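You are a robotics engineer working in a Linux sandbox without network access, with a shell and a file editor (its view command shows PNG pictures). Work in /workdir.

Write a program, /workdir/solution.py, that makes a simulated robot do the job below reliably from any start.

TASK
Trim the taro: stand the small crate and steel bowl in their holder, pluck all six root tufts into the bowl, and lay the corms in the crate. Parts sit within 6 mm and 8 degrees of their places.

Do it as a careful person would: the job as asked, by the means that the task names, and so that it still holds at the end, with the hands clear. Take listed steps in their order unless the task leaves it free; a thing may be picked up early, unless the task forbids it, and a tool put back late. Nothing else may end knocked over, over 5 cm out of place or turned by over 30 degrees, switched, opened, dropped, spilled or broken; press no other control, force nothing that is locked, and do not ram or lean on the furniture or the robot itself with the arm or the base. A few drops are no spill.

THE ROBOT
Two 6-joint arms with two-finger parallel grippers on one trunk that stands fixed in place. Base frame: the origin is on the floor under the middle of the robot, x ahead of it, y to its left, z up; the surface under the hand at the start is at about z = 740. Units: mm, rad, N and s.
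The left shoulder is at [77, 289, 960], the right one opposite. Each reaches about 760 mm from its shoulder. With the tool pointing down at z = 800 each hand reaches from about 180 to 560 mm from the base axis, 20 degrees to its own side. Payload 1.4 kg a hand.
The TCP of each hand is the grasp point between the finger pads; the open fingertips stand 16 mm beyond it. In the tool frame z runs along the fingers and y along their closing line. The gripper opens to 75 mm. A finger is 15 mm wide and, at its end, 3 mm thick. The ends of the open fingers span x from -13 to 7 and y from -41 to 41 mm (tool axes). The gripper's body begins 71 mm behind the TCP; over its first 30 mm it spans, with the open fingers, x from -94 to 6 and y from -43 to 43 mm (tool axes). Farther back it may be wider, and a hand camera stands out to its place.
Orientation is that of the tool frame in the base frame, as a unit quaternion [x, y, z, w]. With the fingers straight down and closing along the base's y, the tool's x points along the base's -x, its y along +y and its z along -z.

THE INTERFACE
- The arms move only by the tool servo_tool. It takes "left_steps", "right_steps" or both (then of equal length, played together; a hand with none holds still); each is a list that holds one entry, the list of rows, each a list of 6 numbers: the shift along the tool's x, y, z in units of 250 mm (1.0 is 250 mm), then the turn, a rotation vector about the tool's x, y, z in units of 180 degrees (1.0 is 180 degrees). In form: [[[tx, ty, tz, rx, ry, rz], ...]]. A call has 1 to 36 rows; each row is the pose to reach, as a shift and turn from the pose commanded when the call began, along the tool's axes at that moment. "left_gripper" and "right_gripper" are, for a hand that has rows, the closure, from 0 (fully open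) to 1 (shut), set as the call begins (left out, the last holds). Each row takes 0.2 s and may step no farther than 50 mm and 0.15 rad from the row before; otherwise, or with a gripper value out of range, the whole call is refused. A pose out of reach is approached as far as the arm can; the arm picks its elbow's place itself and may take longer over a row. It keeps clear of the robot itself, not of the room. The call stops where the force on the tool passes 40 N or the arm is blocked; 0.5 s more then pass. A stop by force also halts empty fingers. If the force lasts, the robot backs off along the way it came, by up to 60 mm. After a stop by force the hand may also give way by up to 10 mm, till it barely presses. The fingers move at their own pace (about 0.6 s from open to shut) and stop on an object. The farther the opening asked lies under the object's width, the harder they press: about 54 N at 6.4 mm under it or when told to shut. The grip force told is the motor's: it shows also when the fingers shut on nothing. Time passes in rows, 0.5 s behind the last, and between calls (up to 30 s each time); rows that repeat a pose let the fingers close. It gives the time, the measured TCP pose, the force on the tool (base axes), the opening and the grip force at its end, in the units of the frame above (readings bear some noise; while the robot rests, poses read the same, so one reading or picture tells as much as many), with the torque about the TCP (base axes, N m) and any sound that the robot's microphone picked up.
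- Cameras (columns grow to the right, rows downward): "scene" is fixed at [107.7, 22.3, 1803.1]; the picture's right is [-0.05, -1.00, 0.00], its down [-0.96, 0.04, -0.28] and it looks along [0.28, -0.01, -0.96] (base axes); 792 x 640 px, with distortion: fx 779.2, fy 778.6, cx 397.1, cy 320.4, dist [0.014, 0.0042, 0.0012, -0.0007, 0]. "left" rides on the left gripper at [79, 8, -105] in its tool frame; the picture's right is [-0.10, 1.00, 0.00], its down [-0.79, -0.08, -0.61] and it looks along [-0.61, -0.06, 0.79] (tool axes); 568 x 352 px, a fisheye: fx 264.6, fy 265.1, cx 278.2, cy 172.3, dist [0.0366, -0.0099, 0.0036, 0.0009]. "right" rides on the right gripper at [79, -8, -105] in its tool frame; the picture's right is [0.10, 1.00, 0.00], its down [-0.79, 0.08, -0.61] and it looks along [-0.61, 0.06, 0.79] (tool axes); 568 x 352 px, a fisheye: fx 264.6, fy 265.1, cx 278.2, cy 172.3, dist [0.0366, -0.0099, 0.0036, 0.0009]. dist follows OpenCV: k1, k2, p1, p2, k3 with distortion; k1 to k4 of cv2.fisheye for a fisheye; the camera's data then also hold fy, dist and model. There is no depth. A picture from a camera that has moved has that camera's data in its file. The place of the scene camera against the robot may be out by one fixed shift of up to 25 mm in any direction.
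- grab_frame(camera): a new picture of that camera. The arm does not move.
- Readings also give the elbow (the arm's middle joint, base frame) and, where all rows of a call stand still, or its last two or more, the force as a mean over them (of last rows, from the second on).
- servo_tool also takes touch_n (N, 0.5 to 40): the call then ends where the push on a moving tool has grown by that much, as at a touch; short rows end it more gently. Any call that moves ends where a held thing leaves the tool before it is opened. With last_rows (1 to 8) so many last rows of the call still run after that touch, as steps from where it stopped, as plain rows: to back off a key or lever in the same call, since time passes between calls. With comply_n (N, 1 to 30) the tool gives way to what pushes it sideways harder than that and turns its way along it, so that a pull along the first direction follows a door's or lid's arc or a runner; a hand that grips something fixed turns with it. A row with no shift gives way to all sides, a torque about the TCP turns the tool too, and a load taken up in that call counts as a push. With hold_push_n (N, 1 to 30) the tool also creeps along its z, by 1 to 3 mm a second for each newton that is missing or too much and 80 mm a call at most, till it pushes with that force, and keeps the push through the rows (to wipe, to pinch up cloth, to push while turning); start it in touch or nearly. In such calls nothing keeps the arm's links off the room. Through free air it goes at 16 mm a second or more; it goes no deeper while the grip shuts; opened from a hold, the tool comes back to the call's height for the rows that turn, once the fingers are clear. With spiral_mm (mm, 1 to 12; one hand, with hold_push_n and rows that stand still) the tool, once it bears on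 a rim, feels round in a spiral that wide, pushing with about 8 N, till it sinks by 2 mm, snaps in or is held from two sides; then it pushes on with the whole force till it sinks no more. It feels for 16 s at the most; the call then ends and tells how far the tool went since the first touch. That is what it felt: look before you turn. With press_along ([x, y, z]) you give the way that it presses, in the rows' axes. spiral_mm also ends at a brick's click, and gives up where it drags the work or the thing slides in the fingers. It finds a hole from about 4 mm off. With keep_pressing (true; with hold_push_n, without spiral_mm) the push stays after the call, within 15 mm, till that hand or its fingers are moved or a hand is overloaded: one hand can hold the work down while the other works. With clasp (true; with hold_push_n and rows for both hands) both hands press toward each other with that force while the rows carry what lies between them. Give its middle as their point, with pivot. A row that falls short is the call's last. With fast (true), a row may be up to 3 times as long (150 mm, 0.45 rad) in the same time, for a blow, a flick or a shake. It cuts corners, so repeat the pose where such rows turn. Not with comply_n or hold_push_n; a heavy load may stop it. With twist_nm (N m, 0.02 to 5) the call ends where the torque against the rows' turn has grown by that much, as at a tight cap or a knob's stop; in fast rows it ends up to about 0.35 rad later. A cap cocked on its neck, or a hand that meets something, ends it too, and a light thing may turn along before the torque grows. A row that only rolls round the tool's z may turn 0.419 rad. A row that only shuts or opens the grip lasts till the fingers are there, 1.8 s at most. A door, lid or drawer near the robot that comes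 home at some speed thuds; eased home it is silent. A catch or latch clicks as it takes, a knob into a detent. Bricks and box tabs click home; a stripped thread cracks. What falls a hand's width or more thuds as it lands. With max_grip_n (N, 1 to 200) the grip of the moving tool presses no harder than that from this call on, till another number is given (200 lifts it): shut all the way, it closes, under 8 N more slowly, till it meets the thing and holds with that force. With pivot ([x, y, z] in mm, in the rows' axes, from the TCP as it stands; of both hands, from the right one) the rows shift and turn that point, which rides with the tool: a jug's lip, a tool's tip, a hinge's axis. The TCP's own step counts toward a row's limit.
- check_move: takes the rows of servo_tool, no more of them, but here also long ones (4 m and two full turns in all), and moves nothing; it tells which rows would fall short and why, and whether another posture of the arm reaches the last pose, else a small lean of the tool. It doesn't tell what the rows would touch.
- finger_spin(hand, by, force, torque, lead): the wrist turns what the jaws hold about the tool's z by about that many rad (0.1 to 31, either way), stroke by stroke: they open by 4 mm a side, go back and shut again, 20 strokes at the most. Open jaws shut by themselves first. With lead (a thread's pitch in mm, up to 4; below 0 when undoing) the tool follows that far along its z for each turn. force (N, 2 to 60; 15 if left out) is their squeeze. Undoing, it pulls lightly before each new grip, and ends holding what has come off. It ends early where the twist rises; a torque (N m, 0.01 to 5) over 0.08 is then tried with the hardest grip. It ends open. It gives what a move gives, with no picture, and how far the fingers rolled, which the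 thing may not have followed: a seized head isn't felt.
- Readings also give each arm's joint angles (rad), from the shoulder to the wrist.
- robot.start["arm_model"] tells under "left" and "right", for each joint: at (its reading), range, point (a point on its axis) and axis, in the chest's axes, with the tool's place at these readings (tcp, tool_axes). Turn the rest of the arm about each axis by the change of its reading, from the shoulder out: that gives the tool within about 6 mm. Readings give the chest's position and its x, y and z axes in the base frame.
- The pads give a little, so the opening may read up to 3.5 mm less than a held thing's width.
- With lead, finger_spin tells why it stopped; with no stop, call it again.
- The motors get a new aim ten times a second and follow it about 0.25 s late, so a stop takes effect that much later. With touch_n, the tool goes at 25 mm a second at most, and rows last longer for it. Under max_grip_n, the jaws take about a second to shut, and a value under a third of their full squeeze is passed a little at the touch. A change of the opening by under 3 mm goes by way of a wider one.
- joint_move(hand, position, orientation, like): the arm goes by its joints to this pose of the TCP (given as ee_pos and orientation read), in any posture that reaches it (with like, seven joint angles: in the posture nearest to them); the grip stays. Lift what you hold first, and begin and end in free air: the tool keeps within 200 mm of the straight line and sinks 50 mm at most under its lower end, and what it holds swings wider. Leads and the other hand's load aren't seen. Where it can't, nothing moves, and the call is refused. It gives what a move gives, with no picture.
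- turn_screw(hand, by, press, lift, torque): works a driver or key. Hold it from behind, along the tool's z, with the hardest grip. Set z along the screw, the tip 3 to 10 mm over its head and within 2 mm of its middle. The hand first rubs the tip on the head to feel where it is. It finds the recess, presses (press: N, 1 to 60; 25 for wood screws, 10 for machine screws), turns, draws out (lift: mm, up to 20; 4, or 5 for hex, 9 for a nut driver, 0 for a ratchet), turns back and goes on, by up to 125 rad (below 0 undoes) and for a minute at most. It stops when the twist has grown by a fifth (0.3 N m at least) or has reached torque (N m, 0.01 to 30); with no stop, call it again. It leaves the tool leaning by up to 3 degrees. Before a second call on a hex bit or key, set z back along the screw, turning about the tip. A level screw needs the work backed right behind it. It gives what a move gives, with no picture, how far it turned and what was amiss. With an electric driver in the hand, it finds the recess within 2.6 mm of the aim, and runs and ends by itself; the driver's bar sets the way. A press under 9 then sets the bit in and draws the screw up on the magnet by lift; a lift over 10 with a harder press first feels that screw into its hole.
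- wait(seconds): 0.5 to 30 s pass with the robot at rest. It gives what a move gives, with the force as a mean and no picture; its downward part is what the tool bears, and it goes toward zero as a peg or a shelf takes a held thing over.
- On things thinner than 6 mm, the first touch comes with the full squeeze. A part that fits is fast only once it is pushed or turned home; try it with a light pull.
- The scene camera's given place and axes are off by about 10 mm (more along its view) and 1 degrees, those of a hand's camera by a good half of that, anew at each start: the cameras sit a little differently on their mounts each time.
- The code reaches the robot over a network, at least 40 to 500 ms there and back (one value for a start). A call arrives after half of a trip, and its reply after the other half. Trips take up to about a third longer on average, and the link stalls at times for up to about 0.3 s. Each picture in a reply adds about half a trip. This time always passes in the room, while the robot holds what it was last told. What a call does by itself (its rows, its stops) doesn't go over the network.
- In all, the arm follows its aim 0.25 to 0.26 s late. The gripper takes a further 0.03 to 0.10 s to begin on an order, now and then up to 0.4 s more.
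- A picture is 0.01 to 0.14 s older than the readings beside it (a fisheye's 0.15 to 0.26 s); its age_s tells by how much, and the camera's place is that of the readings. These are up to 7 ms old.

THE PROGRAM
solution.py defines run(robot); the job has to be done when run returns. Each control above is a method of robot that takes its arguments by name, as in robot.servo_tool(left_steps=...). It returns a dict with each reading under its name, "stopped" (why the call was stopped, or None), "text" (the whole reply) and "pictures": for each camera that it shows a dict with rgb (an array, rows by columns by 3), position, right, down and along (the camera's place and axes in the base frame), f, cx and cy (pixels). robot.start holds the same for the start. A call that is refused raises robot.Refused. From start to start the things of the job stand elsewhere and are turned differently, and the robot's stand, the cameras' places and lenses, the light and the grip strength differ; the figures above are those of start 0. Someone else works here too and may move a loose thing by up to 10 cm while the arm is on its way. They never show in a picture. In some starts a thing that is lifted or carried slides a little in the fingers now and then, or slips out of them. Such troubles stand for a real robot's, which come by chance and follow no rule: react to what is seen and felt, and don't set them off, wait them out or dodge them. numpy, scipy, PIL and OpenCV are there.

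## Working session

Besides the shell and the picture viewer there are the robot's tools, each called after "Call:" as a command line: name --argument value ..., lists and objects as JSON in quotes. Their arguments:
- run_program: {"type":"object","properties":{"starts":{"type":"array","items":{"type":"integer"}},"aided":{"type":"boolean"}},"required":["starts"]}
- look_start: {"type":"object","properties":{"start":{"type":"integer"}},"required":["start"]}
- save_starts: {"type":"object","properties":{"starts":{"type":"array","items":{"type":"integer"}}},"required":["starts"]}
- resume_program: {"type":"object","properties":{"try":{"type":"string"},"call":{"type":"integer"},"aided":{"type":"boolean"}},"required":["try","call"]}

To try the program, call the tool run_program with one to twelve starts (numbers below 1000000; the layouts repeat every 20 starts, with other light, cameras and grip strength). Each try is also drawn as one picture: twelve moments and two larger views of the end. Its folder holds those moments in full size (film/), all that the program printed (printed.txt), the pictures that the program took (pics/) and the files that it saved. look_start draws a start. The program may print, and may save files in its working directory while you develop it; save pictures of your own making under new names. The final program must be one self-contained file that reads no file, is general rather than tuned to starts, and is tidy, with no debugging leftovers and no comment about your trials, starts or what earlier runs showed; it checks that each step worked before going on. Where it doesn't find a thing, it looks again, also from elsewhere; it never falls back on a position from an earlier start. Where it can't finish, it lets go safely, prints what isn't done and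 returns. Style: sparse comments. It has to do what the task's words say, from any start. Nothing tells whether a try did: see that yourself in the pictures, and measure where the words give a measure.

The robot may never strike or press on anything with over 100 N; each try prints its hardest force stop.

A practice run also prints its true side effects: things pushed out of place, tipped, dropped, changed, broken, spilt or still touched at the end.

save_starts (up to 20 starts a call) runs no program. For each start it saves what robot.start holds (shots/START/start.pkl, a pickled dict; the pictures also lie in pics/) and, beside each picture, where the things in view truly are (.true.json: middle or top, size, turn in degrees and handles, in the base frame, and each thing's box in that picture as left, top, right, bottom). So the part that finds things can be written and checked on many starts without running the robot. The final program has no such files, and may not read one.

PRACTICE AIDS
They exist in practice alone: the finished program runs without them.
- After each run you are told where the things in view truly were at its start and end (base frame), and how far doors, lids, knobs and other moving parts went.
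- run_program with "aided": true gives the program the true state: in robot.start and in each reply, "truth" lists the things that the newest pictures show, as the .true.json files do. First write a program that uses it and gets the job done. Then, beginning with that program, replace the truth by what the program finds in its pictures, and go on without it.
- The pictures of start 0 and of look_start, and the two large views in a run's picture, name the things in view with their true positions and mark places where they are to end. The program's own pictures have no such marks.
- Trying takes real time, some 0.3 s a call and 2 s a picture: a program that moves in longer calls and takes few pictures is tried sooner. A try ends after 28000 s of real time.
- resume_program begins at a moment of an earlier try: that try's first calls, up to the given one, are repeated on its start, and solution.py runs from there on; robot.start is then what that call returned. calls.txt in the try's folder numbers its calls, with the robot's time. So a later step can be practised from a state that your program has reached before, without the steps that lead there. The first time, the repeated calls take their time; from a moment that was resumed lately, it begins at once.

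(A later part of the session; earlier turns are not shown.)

```bash
cd /workdir; sed -n 1,330p src/6_job.py
```

```text
# ---------------------------------------------------------------- grips

def tool_turns(hand, p):
    """A spread of tool poses at a point."""
    swing, tilt, roll = combos(np.linspace(-1.2, 1.2, 5), np.linspace(-0.3, 1.05, 10), np.linspace(-2, 2, 15))
    return pointing(p, bearing(hand, p) + swing, tilt, roll)


def tuft_grips(thing):
    """Grips on a loose tuft, or on a corm's tuft along its root and across the corm's short axis."""
    at = apply(thing.T, thing.tuft) if isinstance(thing, Corm) else thing.at
    G = tool_turns("right", at) @ shift(3, 0, -9.5 if isinstance(thing, Corm) else -6)
    if isinstance(thing, Tuft):
        return G, 2 * lean(G) ** 2
    out, closing = unit(at - thing.at), G[:, :3, 1]
    fingers = apply(inv(thing.T) @ G, finger_points(24, (16, 3, -13)).reshape(-1, 3))
    free = Corm(thing.T).distance(fingers.reshape(-1, 3)).reshape(len(G), -1).min(1) + 1
    cost = 2 * (1 + G[:, :3, 2] @ out) + 8 * (closing @ out) ** 2 + (closing @ thing.T[:3, 0]) ** 2 + 3 * closing[:, 2] ** 2
    return G, np.where(free > 0, cost + 2 * np.exp(-np.abs(free) / 2), np.inf)


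def corm_grips(hand, corm, up):
    """Grips across a corm's short axis, best with the vertical as `up` in the tool's frame."""
    G = tool_turns(hand, corm.at)
    closing = G[:, :3, 1]
    askew = np.abs(closing @ corm.T[:3, 0])
    G = shift(0, 0, 2 + 16 * np.abs(closing[:, 2])) @ G @ shift(3, 0, -1)
    return G, np.where(askew < 0.5, 10 * askew ** 2 + 3 * norm(G[:, 2, :3] - up) ** 2 + 6 * closing[:, 2] ** 2, np.inf)


def wall_grips(thing):
    """Grips on the wall of the crate or the bowl, in its own frame."""
    tilts = np.linspace(-1.2, 1.2, 13)
    if isinstance(thing, Bowl):
        around, tilt, flip = combos(np.linspace(0, 2 * np.pi, 24, endpoint=False), tilts, [0, np.pi])
        rim = rz(around) @ shift(BOWL_RIM - 1.5, 0, BOWL_HEIGHT) @ ry(np.arctan2(BOWL_RIM - BOWL_FOOT, BOWL_HEIGHT))
        return rim @ pointing([0, 0, -11], np.pi / 2, tilt, flip), tilt ** 2
    side, along, tilt, flip = combos(np.arange(4), np.linspace(-1, 1, 7), tilts, [0, np.pi])
    out, along = (CRATE[side % 2] - CRATE_WALL) / 2, along * (CRATE[1 - side % 2] / 2 - 28)
    G = rz(side * np.pi / 2) @ pointing(np.c_[out, along, np.full(len(out), CRATE[2] - 14)], np.pi / 2, tilt, flip)
    return G, tilt ** 2 + (along / 55) ** 2 + out / 60


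def way_in(thing, grip):
    """The foot's corner under the grip, and the poses by which it goes in first and is drawn to the rim for the rest to follow."""
    if isinstance(thing, Crate):
        side = np.copysign([1, 1, 0], grip)
        corner = side * CRATE / 2
    else:
        side = unit(grip * [1, 1, 0])
        corner = side * BOWL_FOOT
    tipped = shift(corner) @ twist(np.r_[0, 0, 0, 0.06 * np.cross(UP, side)]) @ shift(-corner)
    way = [shift(out * side + z * UP) @ tipped for out, z in ((-7, RIM_HEIGHT + 8), (-7, 3), (6, 2))]
    return corner, np.array(way + [shift(4 * side - UP)])


def cost_of_reach(hand, p):
    return np.maximum(norm((p - shoulder(hand))[..., :2]) - 470, 0) / 60


class Handling(Motion):
    """Takes things and puts them down, looking before each grip."""

    def refit(self, thing, views):
        """Updates a thing's pose from close views; raises a Setback if the last doesn't show it there."""
        for seen in [views[-1:]] + [views] * (len(views) > 1):
            if isinstance(thing, Tuft):
                at, share = fit_tuft(seen, thing.at)
                T = shift(at)
            elif isinstance(thing, Corm):
                T, share = fit_corm(seen, thing.T)
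            else:
                T, share = fit_vessel(seen, thing, thing.T, free=thing.at[2] > TABLE_Z + 2.5)
            note('  refit',thing.name,len(seen),'share %.2f'%share,T[:3,3]-thing.at) #dev
            if share < thing.sure / (1 + self.plan.whim / 3) or norm(T[:3, 3] - thing.at) > 25:
                raise Setback(f"the {thing.name} is not where it was")
        thing.T = T
        if isinstance(thing, Corm) and not thing.bare:
            score = find_tuft(views, thing)
            note('  tuft score %.2f'%score) #dev
        check(self, thing, views[-1]) #dev

    def rate_grips(self, hand, thing, G, cost, gap, later=()):
        tool = gripper_spheres(hand, gap)
        stages = [(G, tool), (G @ shift(0, 0, -45), tool), (shift(0, 0, 20) @ G, tool)] + [(T, tool) for T in later]
        skip = [thing] if isinstance(thing, (Corm, Tuft)) else []
        return self.plan.rate(hand, stages, cost, skip)

    def take(self, hand, thing, choose, gap, widths, anchor):
        """Grips a thing at the pose that `choose` gives and lifts it; `anchor` gives the point that the grip follows."""
        self.park(OTHER[hand])
        first = self.look(hand, apply(thing.T, thing.spheres[:, :3]), 170 + thing.reach * 0.8, apply(choose(), [79, 0, -150]))
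        self.refit(thing, [first])
        G = choose()
        before, turned = anchor(), heading(thing.T)
        self.go(hand, G @ shift(0, 0, -45), gap, 15, rest=2)
        self.refit(thing, [first, self.snap(hand)])
        G = shift(anchor()) @ rz(wrap(heading(thing.T) - turned) * isinstance(thing, Crate)) @ shift(-before) @ G
        if norm(untwist(inv(self.tool(hand)) @ G)[:2]) > 5:
            self.slide({hand: G @ shift(0, 0, -38)})
        self.slide({hand: G})
        if self.settle(hand, G) > 5:
            raise Setback(f"something keeps the fingers from the {thing.name}")
        T = self.tool(hand)
        self.shut(hand, thing, inv(T) @ thing.T, widths)
        self.plan.things.remove(thing)
        self.slide({hand: shift(0, 0, 20) @ T})

    def shut(self, hand, thing, hold, widths):
        self.heard = ""
        gap = self.grip(hand, 0)
        note('  shut',hand,thing.name,gap) #dev
        if not widths[0] < gap < widths[1]:
            self.grip(hand, widths[1] + 12)
            raise Setback(f"the grip on the {thing.name} failed")
        self.arm[hand].carry(thing, hold)

    def release(self, hand, back=35):
        """Opens a little and draws the hand back; the load stays where it is."""
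        arm = self.arm[hand]
        thing, T = arm.load, self.tool(hand)
        thing.T = self.held(hand)
        arm.carry(None)
        self.grip(hand, arm.gap + (9 if isinstance(thing, Corm) else 20))
        self.slide({hand: T @ shift(0, 0, -back)}, rest=2)
        return thing

    def free_spots(self, radius, spacing):
        """Points of the table with that much room around them, and the room beyond it."""
        x, y = combos(np.arange(-200, 250, spacing), np.arange(-560, 561, spacing))
        P = apply(self.cal.holder(), np.c_[x, y, np.zeros(len(x))])
        around = np.vstack([circle(r, 8, 12) for r in np.linspace(radius - 20, 0, 4)])
        room = self.plan.distance(P[:, None] + around).min(1) - 20
        good = (room > 0) & (P[:, 0] > 195 + radius) & (x > radius - 240)
        return P[good], room[good]

    def corm_places(self, hand, P, cost):
        """Tool poses that lay the held corm, or else a ball of its size, with its middle at one of the points P, and their costs."""
        arm, turns = self.arm[hand], tool_turns(hand, P.mean(0))
        turns[:, :3, 3] = 0
        turns = turns[np.abs(turns[:, 2, 1]) < 0.5]
        awkward = 2 * turns[:, 2, 1] ** 2 + 0.5 * lean(turns) ** 2
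        hold, gap, load = shift(-3, 0, 2), 2 * CORM_SHORT, balls(np.zeros(3), CORM_SHORT + 3)
        if arm.load:
            hold, gap, load = arm.hold, arm.gap, arm.load.spheres
            lying = (turns @ hold)[:, :3, :3]
            awkward += 8 * lying[:, 2, 0] ** 2 + 1.5 * self.crate.holds(P[0]) * (lying[:, :, 0] @ self.crate.T[:3, 0]) ** 2
            if arm.load.tuft is not None:
                awkward += 10 * (1 - unit(lying @ arm.load.tuft)[:, 2])
        i, j = combos(np.arange(len(P)), np.arange(len(turns)))
        G = shift(P[i] - (turns @ hold)[j, :3, 3]) @ turns[j]
        reached = ik(hand, G, self.plan.offset[hand])[1] > 0
        reached[0] = True
        G, cost = G[reached], (cost[i] + awkward[j])[reached]
        opened, loaded = gripper_spheres(hand, gap + 9), np.vstack([gripper_spheres(hand, gap), moved(hold, load)])
        stages = [(G, opened), (shift(0, 0, 7) @ G, loaded), (shift(0, 0, 30) @ G, loaded), (G @ shift(0, 0, -35), opened)]
        return G, self.plan.rate(hand, stages, cost)

    def lay(self, hand, P, cost):
        """Lays the held corm at one of the points P."""
        arm = self.arm[hand] #dev
        G, cost = self.corm_places(hand, P, cost)
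        G = G[cheapest(cost, "lay the corm at")]
        note('  lay',hand,'cost %.1f'%cost.min(),apply(inv(self.cal.holder()),(G@arm.hold)[:3,3]),'lean %.0f'%np.degrees(lean(G))) #dev
        self.park(OTHER[hand])
        self.go(hand, shift(0, 0, 30) @ G, margin=15)
        self.settle(hand, shift(0, 0, 30) @ G, 3.0)
        self.slide({hand: G}, 10)
        corm = self.release(hand)
        self.plan.things.append(corm)
        return corm

    def lay_aside(self, hand, later=None):
        """Lays the held corm on a free spot of the table, best one that both hands or else the hand `later` reach."""
        P, room = self.free_spots(45, 22)
        cost = cost_of_reach(hand, P) + np.minimum(cost_of_reach(OTHER[hand], P), 3) + 3 * np.exp(-room / 12)
        cost += norm(P - self.tool(hand)[:3, 3]) / 300 + (3 * cost_of_reach(later, P) if later else 0)
        best = np.argsort(cost)[:30]
        corm = self.lay(hand, P[best] + UP * (CORM_SHORT - 1), cost[best])
        corm.T = shift(*corm.at[:2], TABLE_Z + CORM_SHORT - 2) @ rz(heading(corm.T))
        corm.tuft = None if corm.tuft is None else UP * TUFT_OUT
        self.refit(corm, [self.snap(hand)])

    def take_corm(self, hand, corm, up=-UP):
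        def choose():
            G, cost = corm_grips(hand, corm, up)
            return G[cheapest(self.rate_grips(hand, corm, G, cost, 68), "grip the corm at")]

        self.take(hand, corm, choose, 68, Corm.widths, lambda: corm.at)

    def corm_grip_cost(self, hand, corm):
        return self.rate_grips(hand, corm, *corm_grips(hand, corm, -UP), 68).min()

    def set_down(self, hand, T, way=()):
        """Takes the held crate or bowl through the poses of a way onto the pose T, and lets go."""
        arm = self.arm[hand]
        for stop in way or [T]:
            self.slide({hand: stop @ inv(arm.hold)}, 7)
            note('  way',untwist(inv(T)@stop)[:3],untwist(inv(T)@self.held(hand))*[1,1,1,57,57,57]) #dev
        arm.weight = 0.0
        self.slide({hand: shift(0, 0, -3) @ T @ inv(arm.hold)}, 7)
        note('  down',untwist(inv(T)@self.held(hand))*[1,1,1,57,57,57]) #dev
        thing = self.release(hand, 45)
        thing.T = T
        self.plan.things.append(thing)

    def let_go(self, hand):
        """Lowers the load straight down and opens."""
        spheres = moved(self.held(hand), self.arm[hand].load.spheres)
        room = np.minimum(self.plan.distance(spheres[:, :3]), spheres[:, 2] - TABLE_Z) - spheres[:, 3]
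        self.slide({hand: shift(0, 0, -max(room.min(), 0)) @ self.tool(hand)}, 8)
        if room.min() < 5:
            self.plan.things.append(self.release(hand))

    def stand_aside(self, hand):
        """Stands the held crate or bowl on a free spot of the table within easy reach."""
        arm = self.arm[hand]
        P, room = self.free_spots(arm.load.reach - 20, 30)
        cost = cost_of_reach(hand, P) + 2 * np.exp(-room / 15) + norm(P - self.held(hand)[:3, 3]) / 150
        i, yaw = combos(np.argsort(cost)[:40], np.linspace(0, 2 * np.pi, 24, endpoint=False))
        T = shift(P[i]) @ rz(yaw)
        G = T @ inv(arm.hold)
        stages = [(shift(0, 0, 20) @ G, arm.spheres()), (G, gripper_spheres(hand, 30)), (G @ shift(0, 0, -45), gripper_spheres(hand, 30))]
        best = cheapest(self.plan.rate(hand, stages, cost[i]), f"stand the {arm.load.name} at")
        self.go(hand, stages[0][0][best])
        self.set_down(hand, T[best])


# ---------------------------------------------------------------- the job

class Job(Handling):
    def __init__(self, robot):
        super().__init__(robot)
        self.crate = self.bowl = self.card = None
        self.seated, self.in_bowl = set(), np.zeros((0, 3))
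        self.plucks, self.searches, self.trimmed = 0, 0, False

    def seat_of(self, thing):
        return self.cal.holder() @ shift(thing.place)

    @property
    def corms(self):
        return self.plan.of_kind(Corm)

    def survey(self, views):
        """Finds all things anew, looking from more places while some are missing."""
        extra = [("left", [430, 400]), ("right", [430, -400]), ("left", [330, 60]), ("right", [330, -60]),
                 ("left", [680, 380]), ("right", [680, -380])]
        inside = []
        for vessel in (self.crate, self.bowl):
            if type(vessel) in self.seated:
                views = views + [self.look_into(vessel)]
                inside += corms_in(views[-1], vessel)
                if vessel is self.bowl:
                    self.in_bowl = tufts_in(views[-1], vessel)
        while True:
            try:
                self.note_things(Survey(views, self.cal.holder()), inside)
                if len(self.corms) >= CORM_COUNT or not extra:
                    return
            except Setback:
                if not extra:
                    raise
            for hand, (x, y) in extra[:2]:
                views = views + [self.look(hand, np.array([x, y, TABLE_Z]), 300)]
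                self.park(hand)
            extra = extra[2:]

    def note_things(self, survey, inside):
        self.card = self.card or survey.card()
        survey.leave_out(self.card)
        self.crate, self.bowl = self.vessel(survey, Crate, self.crate), self.vessel(survey, Bowl, self.bowl)
        found = survey.corms(self.crate, self.bowl, inside)
        for corm in found:
            same = [old for old in self.corms if old.tuft is None and norm(old.at - corm.at) < 20]
            if same or self.trimmed:
                corm.tuft, corm.bare = None, self.trimmed or same[0].bare
        astray = CORM_COUNT - len(self.in_bowl) - sum(corm.tuft is not None for corm in found)
        if astray > 0 and Bowl in self.seated and not self.trimmed:
            found += survey.tufts(self.crate, self.bowl)[:astray]
        self.plan.things[2:] = [self.card, self.crate, self.bowl] + found
        note('survey',[(t.name,t.at.round().tolist(),getattr(t,'tuft',None) is not None,getattr(t,'bare',0)) for t in self.plan.things[3:]]) #dev

    def vessel(self, survey, kind, last):
        thing = survey.vessel(kind, last)
        if kind in self.seated and (thing is None or norm((thing.T - self.seat_of(kind))[:2, 3]) < 12):
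            return kind(self.seat_of(kind))
        if thing is None:
            raise Setback(f"the {kind.name} is not in sight")
        self.seated.discard(kind)
        return thing

    def look_into(self, thing, hand=None):
        hand = hand or thing.hand
        self.park(OTHER[hand])
        view = self.look(hand, apply(thing.T, thing.inside), 130 + thing.reach * 0.8, steepness=12)
        self.cal.locate(view, learn=False)
        return view

    def seat(self, thing):
        """Stands the crate or the bowl in its place of the holder, with the other hand's camera watching."""
        hand, seat = thing.hand, self.seat_of(thing)
        arm, watcher = self.arm[hand], OTHER[hand]
        seats = seat @ rz(np.linspace(0, 2 * np.pi, 2 if isinstance(thing, Crate) else 24, endpoint=False))
        grips, awkward = wall_grips(thing)
        goal = None

        def choose():
            nonlocal goal
            near = np.argsort(np.where(ik(hand, thing.T @ grips, self.plan.offset[hand])[1] > 0, awkward, np.inf))[:300]
            i, j = combos(near, np.arange(len(seats)))
            G, H = thing.T @ grips[i], seats[j] @ grips[i]
            far = 0.2 * norm(ik(hand, G)[0] - ik(hand, H)[0])
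            cost = self.rate_grips(hand, thing, G, awkward[i] + far, 36, [H, shift(0, 0, 30) @ H, H @ shift(0, 0, -45)])
            goal = seats[j[cost.argmin()]] if np.isfinite(cost).any() else None
            if goal is None:
                cost = self.rate_grips(hand, thing, G, awkward[i], 36)
            note('  wall grip',thing.name,'cost %.1f'%cost.min(),goal is not None,'lean %.0f'%np.degrees(lean(G[cost.argmin()]))) #dev
            return G[cheapest(cost, f"grip the {thing.name} at")]

        self.take(hand, thing, choose, 36, thing.widths, lambda: apply(thing.T, 40 * UP))
        if goal is None:
            self.stand_aside(hand)
            return
        corner, way = way_in(thing, inv(arm.hold)[:3, 3])
        hover, *way = goal @ way
        self.go(hand, hover @ inv(arm.hold))
        for attempt in range(3):
```

```bash
cd /workdir; sed -n 330,630p src/6_job.py; cat dev/faults.py dev/log.py
```

```text
        for attempt in range(3):
            self.settle(hand, hover @ inv(arm.hold), 3.0, arm.hold @ shift(corner), 90)
            outline = apply(goal, thing.spheres[:, :3])
            views = [self.snap(watcher) if attempt else self.look(watcher, outline, 280, steepness=1), self.snap(hand)]
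            for view in views:
                self.cal.locate(view)
            T, share = fit_vessel(views, thing, self.held(hand), free=True)
            note('  hover share %.2f'%share,'change',untwist(inv(self.held(hand))@T)*[1,1,1,57,57,57],'off',untwist(inv(hover)@T)*[1,1,1,57,57,57]) #dev
            thing.T = T; check(self, thing, views[-1]) #dev
            if share < 0.3:
                raise Setback(f"the {thing.name} has shifted in the fingers")
            arm.hold = inv(self.tool(hand)) @ T
            if norm(apply(T, corner) - apply(hover, corner)) + 80 * norm(untwist(inv(hover) @ T)[3:]) < 8:
                break
        self.set_down(hand, goal, way)
        if not self.is_seated(thing):
            raise Setback(f"the {thing.name} does not sit in its place")

    def is_seated(self, thing):
        """Looks at the crate or the bowl from several sides, and notes it if it stands flat within its rim."""
        seat, views = self.seat_of(thing), [self.snap(OTHER[thing.hand])]
        outline = apply(seat, thing.spheres[:, :3])
        for hand in (thing.hand, OTHER[thing.hand]):
            self.park(OTHER[hand])
            views.append(self.look(hand, outline, 270))
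            views.append(self.look(hand, outline, 270, views[-1].eye, steepness=1))
        for view in views:
            self.cal.locate(view)
        thing.T, share = fit_vessel(views, thing, thing.T, free=True)
        aside, raised = norm((thing.T - seat)[:2, 3]), apply(inv(seat) @ thing.T, thing.foot)[:, 2].max()
        askew = abs(wrap(heading(thing.T) - heading(seat), np.pi)) * isinstance(thing, Crate)
        note('  seated? share %.2f aside %.1f raised %.1f lean %.1f askew %.1f'%(share,aside,raised,np.degrees(lean(thing.T)),np.degrees(askew))) #dev
        check(self, thing, views[-1]) #dev
        if share > 0.3 and aside < 6 and raised < 5 and askew < 0.08:
            self.seated.add(type(thing))
        return type(thing) in self.seated

    def take_tuft(self, thing):
        """Lifts a loose tuft, or a corm by its tuft."""
        def anchor():
            if isinstance(thing, Corm) and thing.tuft is None:
                raise Setback("the corm's tuft is out of sight")
            return apply(thing.T, thing.tuft) if isinstance(thing, Corm) else thing.at

        def choose():
            anchor()
            G, cost = tuft_grips(thing)
            return G[cheapest(self.rate_grips("right", thing, G, cost, 48), "grip the tuft at")]

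        self.take("right", thing, choose, 48, Tuft.widths, anchor)

    def meeting(self):
        """A pose for the right hand with its corm, and the left hand's grip in the corm's frame."""
        right = self.arm["right"]
        out = unit(right.load.tuft)
        across = unit(np.cross(out, [1.0, 0, 0]))
        roll, pitch, flip = combos([-0.5, -0.25, 0, 0.25, 0.5], [-0.6, -0.3, 0, 0.3, 0.6], [0, np.pi])
        grips = pose(np.zeros(3), np.column_stack([np.cross(across, out), across, out])) @ rx(roll) @ ry(pitch) @ rz(flip) @ shift(3, 0, 0)
        opened, closed = gripper_spheres("left", OPEN), gripper_spheres("right", right.gap)
        free = np.array([(cdist(apply(G, opened[:, :3]), closed[:, :3]) - opened[:, 3:] - closed[:, 3]).min() for G in right.hold @ grips])
        awkward = np.where(free > 10, 3 * roll ** 2 + 3 * pitch ** 2, np.inf)
        x, y, z, azimuth, tilt, spin = combos([280, 340, 400, 460], [-80, 0, 80], [30, 60, 95, 135], np.linspace(0.4, 1.9, 4),
                                              np.linspace(0.4, 1.5, 4), np.linspace(-2, 2, 9))
        T = pointing(np.c_[x, y, z + TABLE_Z + 75], azimuth, tilt, spin)
        below = (T @ right.hold)[:, :3, 3]
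        cost = z / 60 + sum(1.5 * (norm((below - thing.at)[:, :2]) < thing.reach) for thing in (self.crate, self.bowl))
        reach = np.max([ik("left", T @ right.hold @ G, self.plan.offset["left"])[1] for G in grips[np.isfinite(awkward)]] + [0 * x], 0)
        cost = self.plan.rate("right", [(T, right.spheres() + [0, 0, 0, 5]), (T @ shift(0, 0, -45), closed)],
                              np.where(reach > 0.08, cost, np.inf), enough=200)
        i, j = combos(np.argsort(cost)[:300], np.arange(len(grips)))
        G = T[i] @ right.hold @ grips[j]
        cost = self.plan.rate("left", [(G, opened + [0, 0, 0, 8]), (G @ shift(0, 0, -55), opened + [0, 0, 0, 8])], cost[i] + awkward[j], enough=10)
        best = cheapest(cost, "bring the hands together at")
        note('  meet cost %.1f'%cost[best],T[i[best],:3,3],azimuth[i[best]],tilt[i[best]],spin[i[best]],roll[j[best]],pitch[j[best]],ik('left',G[best])[0]) #dev
        return T[i[best]], grips[j[best]]

    def check_root(self):
        """Raises a Setback if the tuft in the right hand was heard to leave its corm."""
        right = self.arm["right"]
        if self.heard.rfind("pop") > self.heard.rfind("snap"):
            right.carry(Tuft(np.eye(4)), right.hold @ shift(right.load.tuft))
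            self.plucks += 1
            raise Setback("the tuft came off before the corm was held")

    def pluck(self, corm):
        """The right hand lifts a corm by its tuft, the left takes the corm, and they draw apart."""
        left, right = self.arm["left"], self.arm["right"]
        self.take_tuft(corm)
        self.check_root()
        T, grip = self.meeting()
        self.go("right", T)
        self.go("left", self.held("right") @ grip @ shift(0, 0, -55), OPEN, 15, rest=2)
        self.check_root()
        T, share = fit_corm([self.snap("left", mask_other=False)], self.held("right"), held=True)
        note('  held share %.2f'%share,untwist(inv(self.held('right'))@T)) #dev
        corm.T = T; check(self, corm, VIEWS[-1]) #dev
        if share < 0.25:
            raise Setback("the corm does not hang where it should")
        G = T @ grip
        self.slide({"left": G})
        if self.settle("left", G, 2.5) > 6:
            raise Setback("something keeps the fingers from the corm")
        self.shut("left", Corm(T), inv(self.tool("left")) @ T, Corm.widths)
        start, apart = {hand: self.tool(hand) for hand in SIDE}, (self.held("right") - self.held("left"))[:3, 3]
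        out = T[:3, :3] @ unit(corm.tuft)
        for pull in (50, 80):
            self.slide({"right": shift(0.6 * pull * out) @ start["right"], "left": shift(-0.4 * pull * out) @ start["left"]}, 5)
            parted = norm((self.held("right") - self.held("left"))[:3, 3] - apart)
            note('  parted %.0f'%parted) #dev
            if parted > 25:
                break
        else:
            raise Setback("the tuft does not come off")
        left.load.bare = True
        self.plucks += 1
        right.carry(Tuft(T), right.hold @ shift(corm.tuft))
        self.drop_tuft()
        self.lay_aside("left")
        self.check_bowl()

    def drop_tuft(self):
        """Lets the held tuft go, low over a free part of the bowl's floor."""
        arm = self.arm["right"]
        spots = np.vstack([circle(29, count=12), circle(15, count=6), np.zeros(3)])
        crowded = 8 * np.exp(-(cdist(spots[:, :2], (self.in_bowl - self.bowl.at)[:, :2]) / 22) ** 2).sum(1) - norm(spots) / 30
        turns = tool_turns("right", self.bowl.at)
        turns = turns[(np.abs(turns[:, 2, 1]) < 0.4) & (ik("right", shift(0, 0, 45) @ turns)[1] > -0.1)]
        turns[:, :3, 3] = 0
        i, j, z = combos(np.arange(len(spots)), np.arange(len(turns)), [42, 50, 60, 70])
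        G = shift(self.bowl.at + spots[i] + np.outer(z, UP) - (turns @ arm.hold)[j, :3, 3]) @ turns[j]
        cost = crowded[i] + z / 12 + lean(G) ** 2 + 4 * G[:, 2, 1] ** 2 + 0.3 * norm(ik("right", G)[0] - self.joints("right"))
        opened = gripper_spheres("right", 46) + [0, 0, 0, 4]
        cost = self.plan.rate("right", [(G, opened), (shift(0, 0, 40) @ G, opened), (G @ shift(0, 0, -35), opened)], cost)
        G = G[cheapest(cost, "reach the bowl at")]
        self.go("right", shift(0, 0, 40) @ G)
        self.slide({"right": G})
        hold = arm.hold #dev
        self.release("right")
        note('  tuft dropped',len(self.in_bowl)+1,'cost %.1f'%cost.min(),apply(inv(self.bowl.T),(G@hold)[:3,3]))  #dev

    def check_bowl(self):
        """Raises a Setback unless the bowl holds a tuft more than before."""
        before, self.in_bowl = len(self.in_bowl), tufts_in(self.look_into(self.bowl), self.bowl)
        note('  in bowl',len(self.in_bowl),'after',before) #dev
        if len(self.in_bowl) <= before:
            raise Setback("the tuft is not seen in the bowl")

    def trim(self, corm):
        """Takes the next step toward this corm's being bare."""
        if corm.tuft is None:
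            hand = min(SIDE, key=lambda hand: cost_of_reach(hand, corm.at))
            self.park(OTHER[hand])
            first = self.look(hand, corm.at, 200)
            self.refit(corm, [first, self.look(hand, corm.at, 200, first.eye)])
            corm.bare = corm.tuft is None
        elif np.isfinite(self.rate_grips("right", corm, *tuft_grips(corm), 48)).any():
            self.pluck(corm)
        else:
            hand = min(SIDE, key=lambda hand: self.corm_grip_cost(hand, corm))
            self.take_corm(hand, corm)
            self.lay_aside(hand, "right")

    def gather(self, loose):
        """Brings a loose tuft to the bowl; with none in sight, has the corms looked at anew."""
        self.searches += 1 if loose else 3
        if not loose:
            for corm in self.corms:
                corm.bare = False
            raise Setback("a tuft is missing")
        self.take_tuft(loose[self.searches % len(loose)])
        self.drop_tuft()
        self.check_bowl()

    def crate_spots(self):
        """Points in the crate for the next corm and their costs: the empty cells first, the far row before the near."""
        x, y, z = combos(np.linspace(-45, 45, 7), np.linspace(-77, 77, 15), [0, 7, 14, 24, 40])
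        P = apply(self.crate.T, np.c_[x, y, z + CRATE_FLOOR + CORM_SHORT - 1])
        cells = apply(self.cal.holder() @ shift(FRAME_AT), np.c_[CELLS, np.zeros(len(CELLS))])[:, :2]
        order = 1.5 * (CELLS[:, 0] < 0)
        for corm in self.corms:
            if self.crate.holds(corm.at):
                order[np.argmin(norm(cells - corm.at[:2]) + 20 * order)] += 8
        cost = (cdist(P[:, :2], cells) / 4 + order).min(1) + z / 4
        cost += 10 * (self.plan.distance(P + np.outer(7 - z, UP)) < CORM_SHORT + 1)
        free = np.flatnonzero(self.plan.distance(P + 7 * UP) >= CORM_SHORT + 1)
        best = free[np.argsort(cost[free])[:220]]
        return P[best], cost[best]

    def crate_next(self, corms):
        """Lays one of the corms in the crate, or brings one within reach of the hand that can."""
        P, spot_cost = self.crate_spots()
        grip = {(hand, corm): self.corm_grip_cost(hand, corm) for hand in SIDE for corm in corms}
        place, up = {}, {}
        for hand in SIDE:
            G, cost = self.corm_places(hand, P, spot_cost)
            place[hand], up[hand] = cost.min(), G[cost.argmin(), 2, :3]
        cheapest(list(place.values()), "lay a corm in the crate")
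        hand, corm = min(grip, key=lambda k: grip[k] + min(place[k[0]], 50) - 0.5 * min(grip[OTHER[k[0]], k[1]], 10))
        note('crate next',hand,corm.at,'grip %.1f'%grip[hand,corm],place) #dev
        if place[hand] > place[OTHER[hand]] + 8:
            self.take_corm(hand, corm)
            self.lay_aside(hand, OTHER[hand])
            return
        self.take_corm(hand, corm, up[hand])
        self.lay(hand, P, spot_cost)
        self.check_crate(hand)

    def check_crate(self, hand):
        """Notes where the corms lie in the crate; raises a Setback if one is missing."""
        expected = [corm for corm in self.corms if self.crate.holds(corm.at)]
        seen = corms_in(self.look_into(self.crate, hand), self.crate)
        note('  in crate',len(seen),'of',len(expected)) #dev
        for corm in seen:
            corm.bare = True
        self.plan.things = [thing for thing in self.plan.things if thing not in expected] + seen
        if len(seen) < len(expected):
            raise Setback("the corm is not seen in the crate")

    def next_step(self):
        """Does the next thing that is left; False once there is none."""
        for thing in (self.crate, self.bowl):
            if type(thing) not in self.seated:
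                note('SEAT',thing.name) #dev
                self.seat(thing)
                return True
        loose, untrimmed = self.plan.of_kind(Tuft), [corm for corm in self.corms if not corm.bare]
        outside = [corm for corm in self.corms if not self.crate.holds(corm.at)]
        note('STEP',len(loose),len(untrimmed),len(outside)) #dev
        if untrimmed:
            self.trim(min(untrimmed, key=lambda corm: abs(corm.at[1]) + 100 * self.plan.whim * self.plan.random.random()))
        elif len(self.in_bowl) < CORM_COUNT and (loose or self.plucks < CORM_COUNT) and self.searches < 8:
            self.gather(loose)
        elif outside:
            self.trimmed = max(self.plucks, len(self.in_bowl)) >= CORM_COUNT
            self.crate_next(outside)
        else:
            return False
        return True

    def clear_hands(self):
        """Puts down what the hands hold and parks them."""
        left, right = self.arm["left"], self.arm["right"]
        if isinstance(left.load, Corm) and isinstance(right.load, Corm):
            self.release("left", 55)
        for hand, arm in self.arm.items():
            if not arm.load and self.calibrated and self.tool(hand)[2, 3] < 950:
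                self.slide({hand: self.tool(hand) @ shift(0, 0, -30)})
        for arm in sorted((right, left), key=lambda arm: arm.load is not None):
            if isinstance(arm.load, Tuft):
                self.drop_tuft()
            elif isinstance(arm.load, Corm):
                self.lay_aside(arm.hand)
            elif arm.load:
                self.stand_aside(arm.hand)
            self.park(arm.hand)

    def left_to_do(self):
        inside = sum(bool(self.crate.holds(corm.at)) for corm in self.corms)
        return ([f"the {kind.name} is not in the holder" for kind in (Crate, Bowl) if kind not in self.seated]
                + [f"{len(self.in_bowl)} tufts are seen in the bowl"] * (len(self.in_bowl) < CORM_COUNT)
                + [f"{inside} corms are seen in the crate"] * (inside < CORM_COUNT))

    def work(self):
        """Works till a fresh look at the table shows nothing left to do."""
        fresh = surveyed = False
        for _ in range(70):
            try:
                if not surveyed:
                    self.clear_hands()
                    self.survey(self.sweep() if self.calibrated else self.calibrate())
                    fresh = surveyed = True
                if self.next_step():
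                    fresh, self.plan.whim = False, 0.0
                elif fresh:
                    return
                else:
                    surveyed = False
            except Setback as setback:
                print("Setback:", setback)
                note('SETBACK',setback) #dev
                surveyed = False
                self.plan.whim += 0.7

    def finish(self):
        for _ in range(3):
            with suppress(Setback):
                return self.clear_hands()
        for hand, arm in list(self.arm.items()) * 6:
            with suppress(Setback):
                self.let_go(hand) if arm.load else self.park(hand)


def run(robot):
    job = Job(robot)
    job.work()
    job.finish()
    print("; ".join(job.left_to_do()) or "Done.")
# dev only: drops a carried thing half way, to exercise the recovery
_servo=Motion.servo; FAULT={}
def servo(self,aims,**o):
    if 'rng' not in FAULT:
        FAULT['rng']=r=np.random.default_rng(int(abs(self.robot.start['left_ee_pos'][0]*10+self.robot.start['right_ee_pos'][1]*1000)))
        FAULT['plan']={'crate':int(r.random()<.4)-1,'bowl':int(r.random()<.4)-1,'tufted':r.integers(6),'tuft':r.integers(5),'corm':r.integers(12)}; note('FAULT plan',FAULT['plan'])
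    hand=next(iter(aims)); arm=self.arm[hand]; rows=aims[hand]
    if len(aims)==1 and arm.load and len(rows)>9 and norm((fk(hand,rows[-1])-fk(hand,rows[0]))[:2,3])>70:
        kind='tufted' if getattr(arm.load,'tuft',None) is not None else arm.load.name
        FAULT['plan'][kind]-=1
        if FAULT['plan'][kind]==-1:
            k=int(len(rows)*FAULT['rng'].uniform(.2,.85)); _servo(self,{hand:rows[:k]},**o); note('FAULT drop',kind,hand,self.held(hand)[:3,3])
            for g in (0.,1.): self.robot.servo_tool(**{hand+'_steps':[[[0.]*6]],hand+'_gripper':g if g else max(0,1-(arm.gap+25)/75)})
            return _servo(self,{hand:rows[k:]})
    return _servo(self,aims,**o)
Motion.servo=servo
import pickle, time, traceback
np.set_printoptions(precision=2,suppress=True,linewidth=200)
LOG=[]; VIEWS=[]; TXT=open('dev.txt','w'); NOW=[0.0,0]; TRUTH={}
def note(*a):
    print('[%d %.0fs]'%(NOW[1],NOW[0]),*a,file=TXT); TXT.flush()
    if a[0]=='SETBACK':
        NOW.append(1)
        if len(NOW)>2+13: raise RuntimeError('too many setbacks')
class Proxy:
    def __init__(s,robot):
        s._r=robot; s.start=robot.start; s.Refused=robot.Refused; s.last=robot.start
    def __getattr__(s,name):
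        f=getattr(s._r,name)
        def call(**kw):
            rep=f(**kw); NOW[1]+=1
            if 'time' in rep: NOW[0]=rep['time']; s.last=rep
            if rep.get('truth'): TRUTH['now']=rep['truth']
            LOG.append((name,kw,{k:v for k,v in rep.items() if k not in('pictures','text')}))
            if rep.get('stopped') or any('out of reach' in k for k in rep): note('STOP',rep['text'][:300])
            for k in rep:
                if 'sound' in k or 'hear' in k: note('SOUND',k,rep[k])
            return rep
        return call
keep=('hand','posture','gap','f','c','k','T','beside','call','truth','tool')
class Light:
    def __init__(s,v): vars(s).update({k:getattr(v,k) for k in keep}); s.clear=v.clear>.5
_snap=Motion.snap
def snap(self,hand,*a,**k):
    v=_snap(self,hand,*a,**k); v.call=NOW[1]; v.truth=LOG[-1][2].get('truth'); v.tool=self.tool(hand); VIEWS.append(v)
    if len(VIEWS)>40: VIEWS[-40]=Light(VIEWS[-40])
    return v
Motion.snap=snap
def dump(job):
    pickle.dump({'log':LOG,'start':{k:v for k,v in job.robot.start.items() if k!='pictures'},'cal':{k:v for k,v in vars(job.cal).items()},
      'views':[dict({k:getattr(v,k) for k in keep},clear=np.packbits(v.clear>.5)) for v in VIEWS]},open('log.pkl','wb'))

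def gauge(job):
    c=[t['centre'] for t in job.robot.start.get('truth') or [] if t['name']=='taro corm' and t['size'][0]==65]
    return job.cal.holder()@inv(shift(c[0][0]+170,c[0][1]-42,740)) if c else None
def check(job,thing,view):
    W=gauge(job)
    if W is None or not view.truth: return
    def err(name,p):
        ts=[t for t in view.truth if t['name']==name]
        if not ts: return 'unseen'
        t=min(ts,key=lambda t:norm(apply(W,t['centre'])-p)); return '%s yaw %.0f tilt %s'%((p-apply(W,t['centre'])).round(1),np.degrees(wrap(heading(thing.T)-heading(W)-np.radians(t['yaw']+90*(thing.name=='crate')),np.pi)),t['tilt'])
    name,z={'crate':('small crate',37.5),'bowl':('steel bowl',31.5),'corm':('taro corm',0),'tuft':('root tuft',0)}[thing.name]
    note('    truth err',thing.name,err(name,apply(thing.T,[0,0,z])),*(['tuft',err('root tuft',apply(thing.T,thing.tuft))] if getattr(thing,'tuft',None) is not None else []))
_settle=Motion.settle
def settle(self,hand,T,*a,**k):
    n=NOW[1]; e0=norm((self.tool(hand)-T)[:3,3]); e=_settle(self,hand,T,*a,**k); note('    settle %.1f -> %.1f in %d'%(e0,e,NOW[1]-n)); return e
Motion.settle=settle
def run(robot):
    job=Job(Proxy(robot))
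    import builtins; out=builtins.print
    globals()['print']=lambda *a,**k: None if a and a[0]=='Setback:' else out(*a,**k)
    try:
        job.work(); job.finish(); print("; ".join(job.left_to_do()) or "Done.")
    except Exception: note(traceback.format_exc()); print(traceback.format_exc()[-500:])
    finally: dump(job)
```

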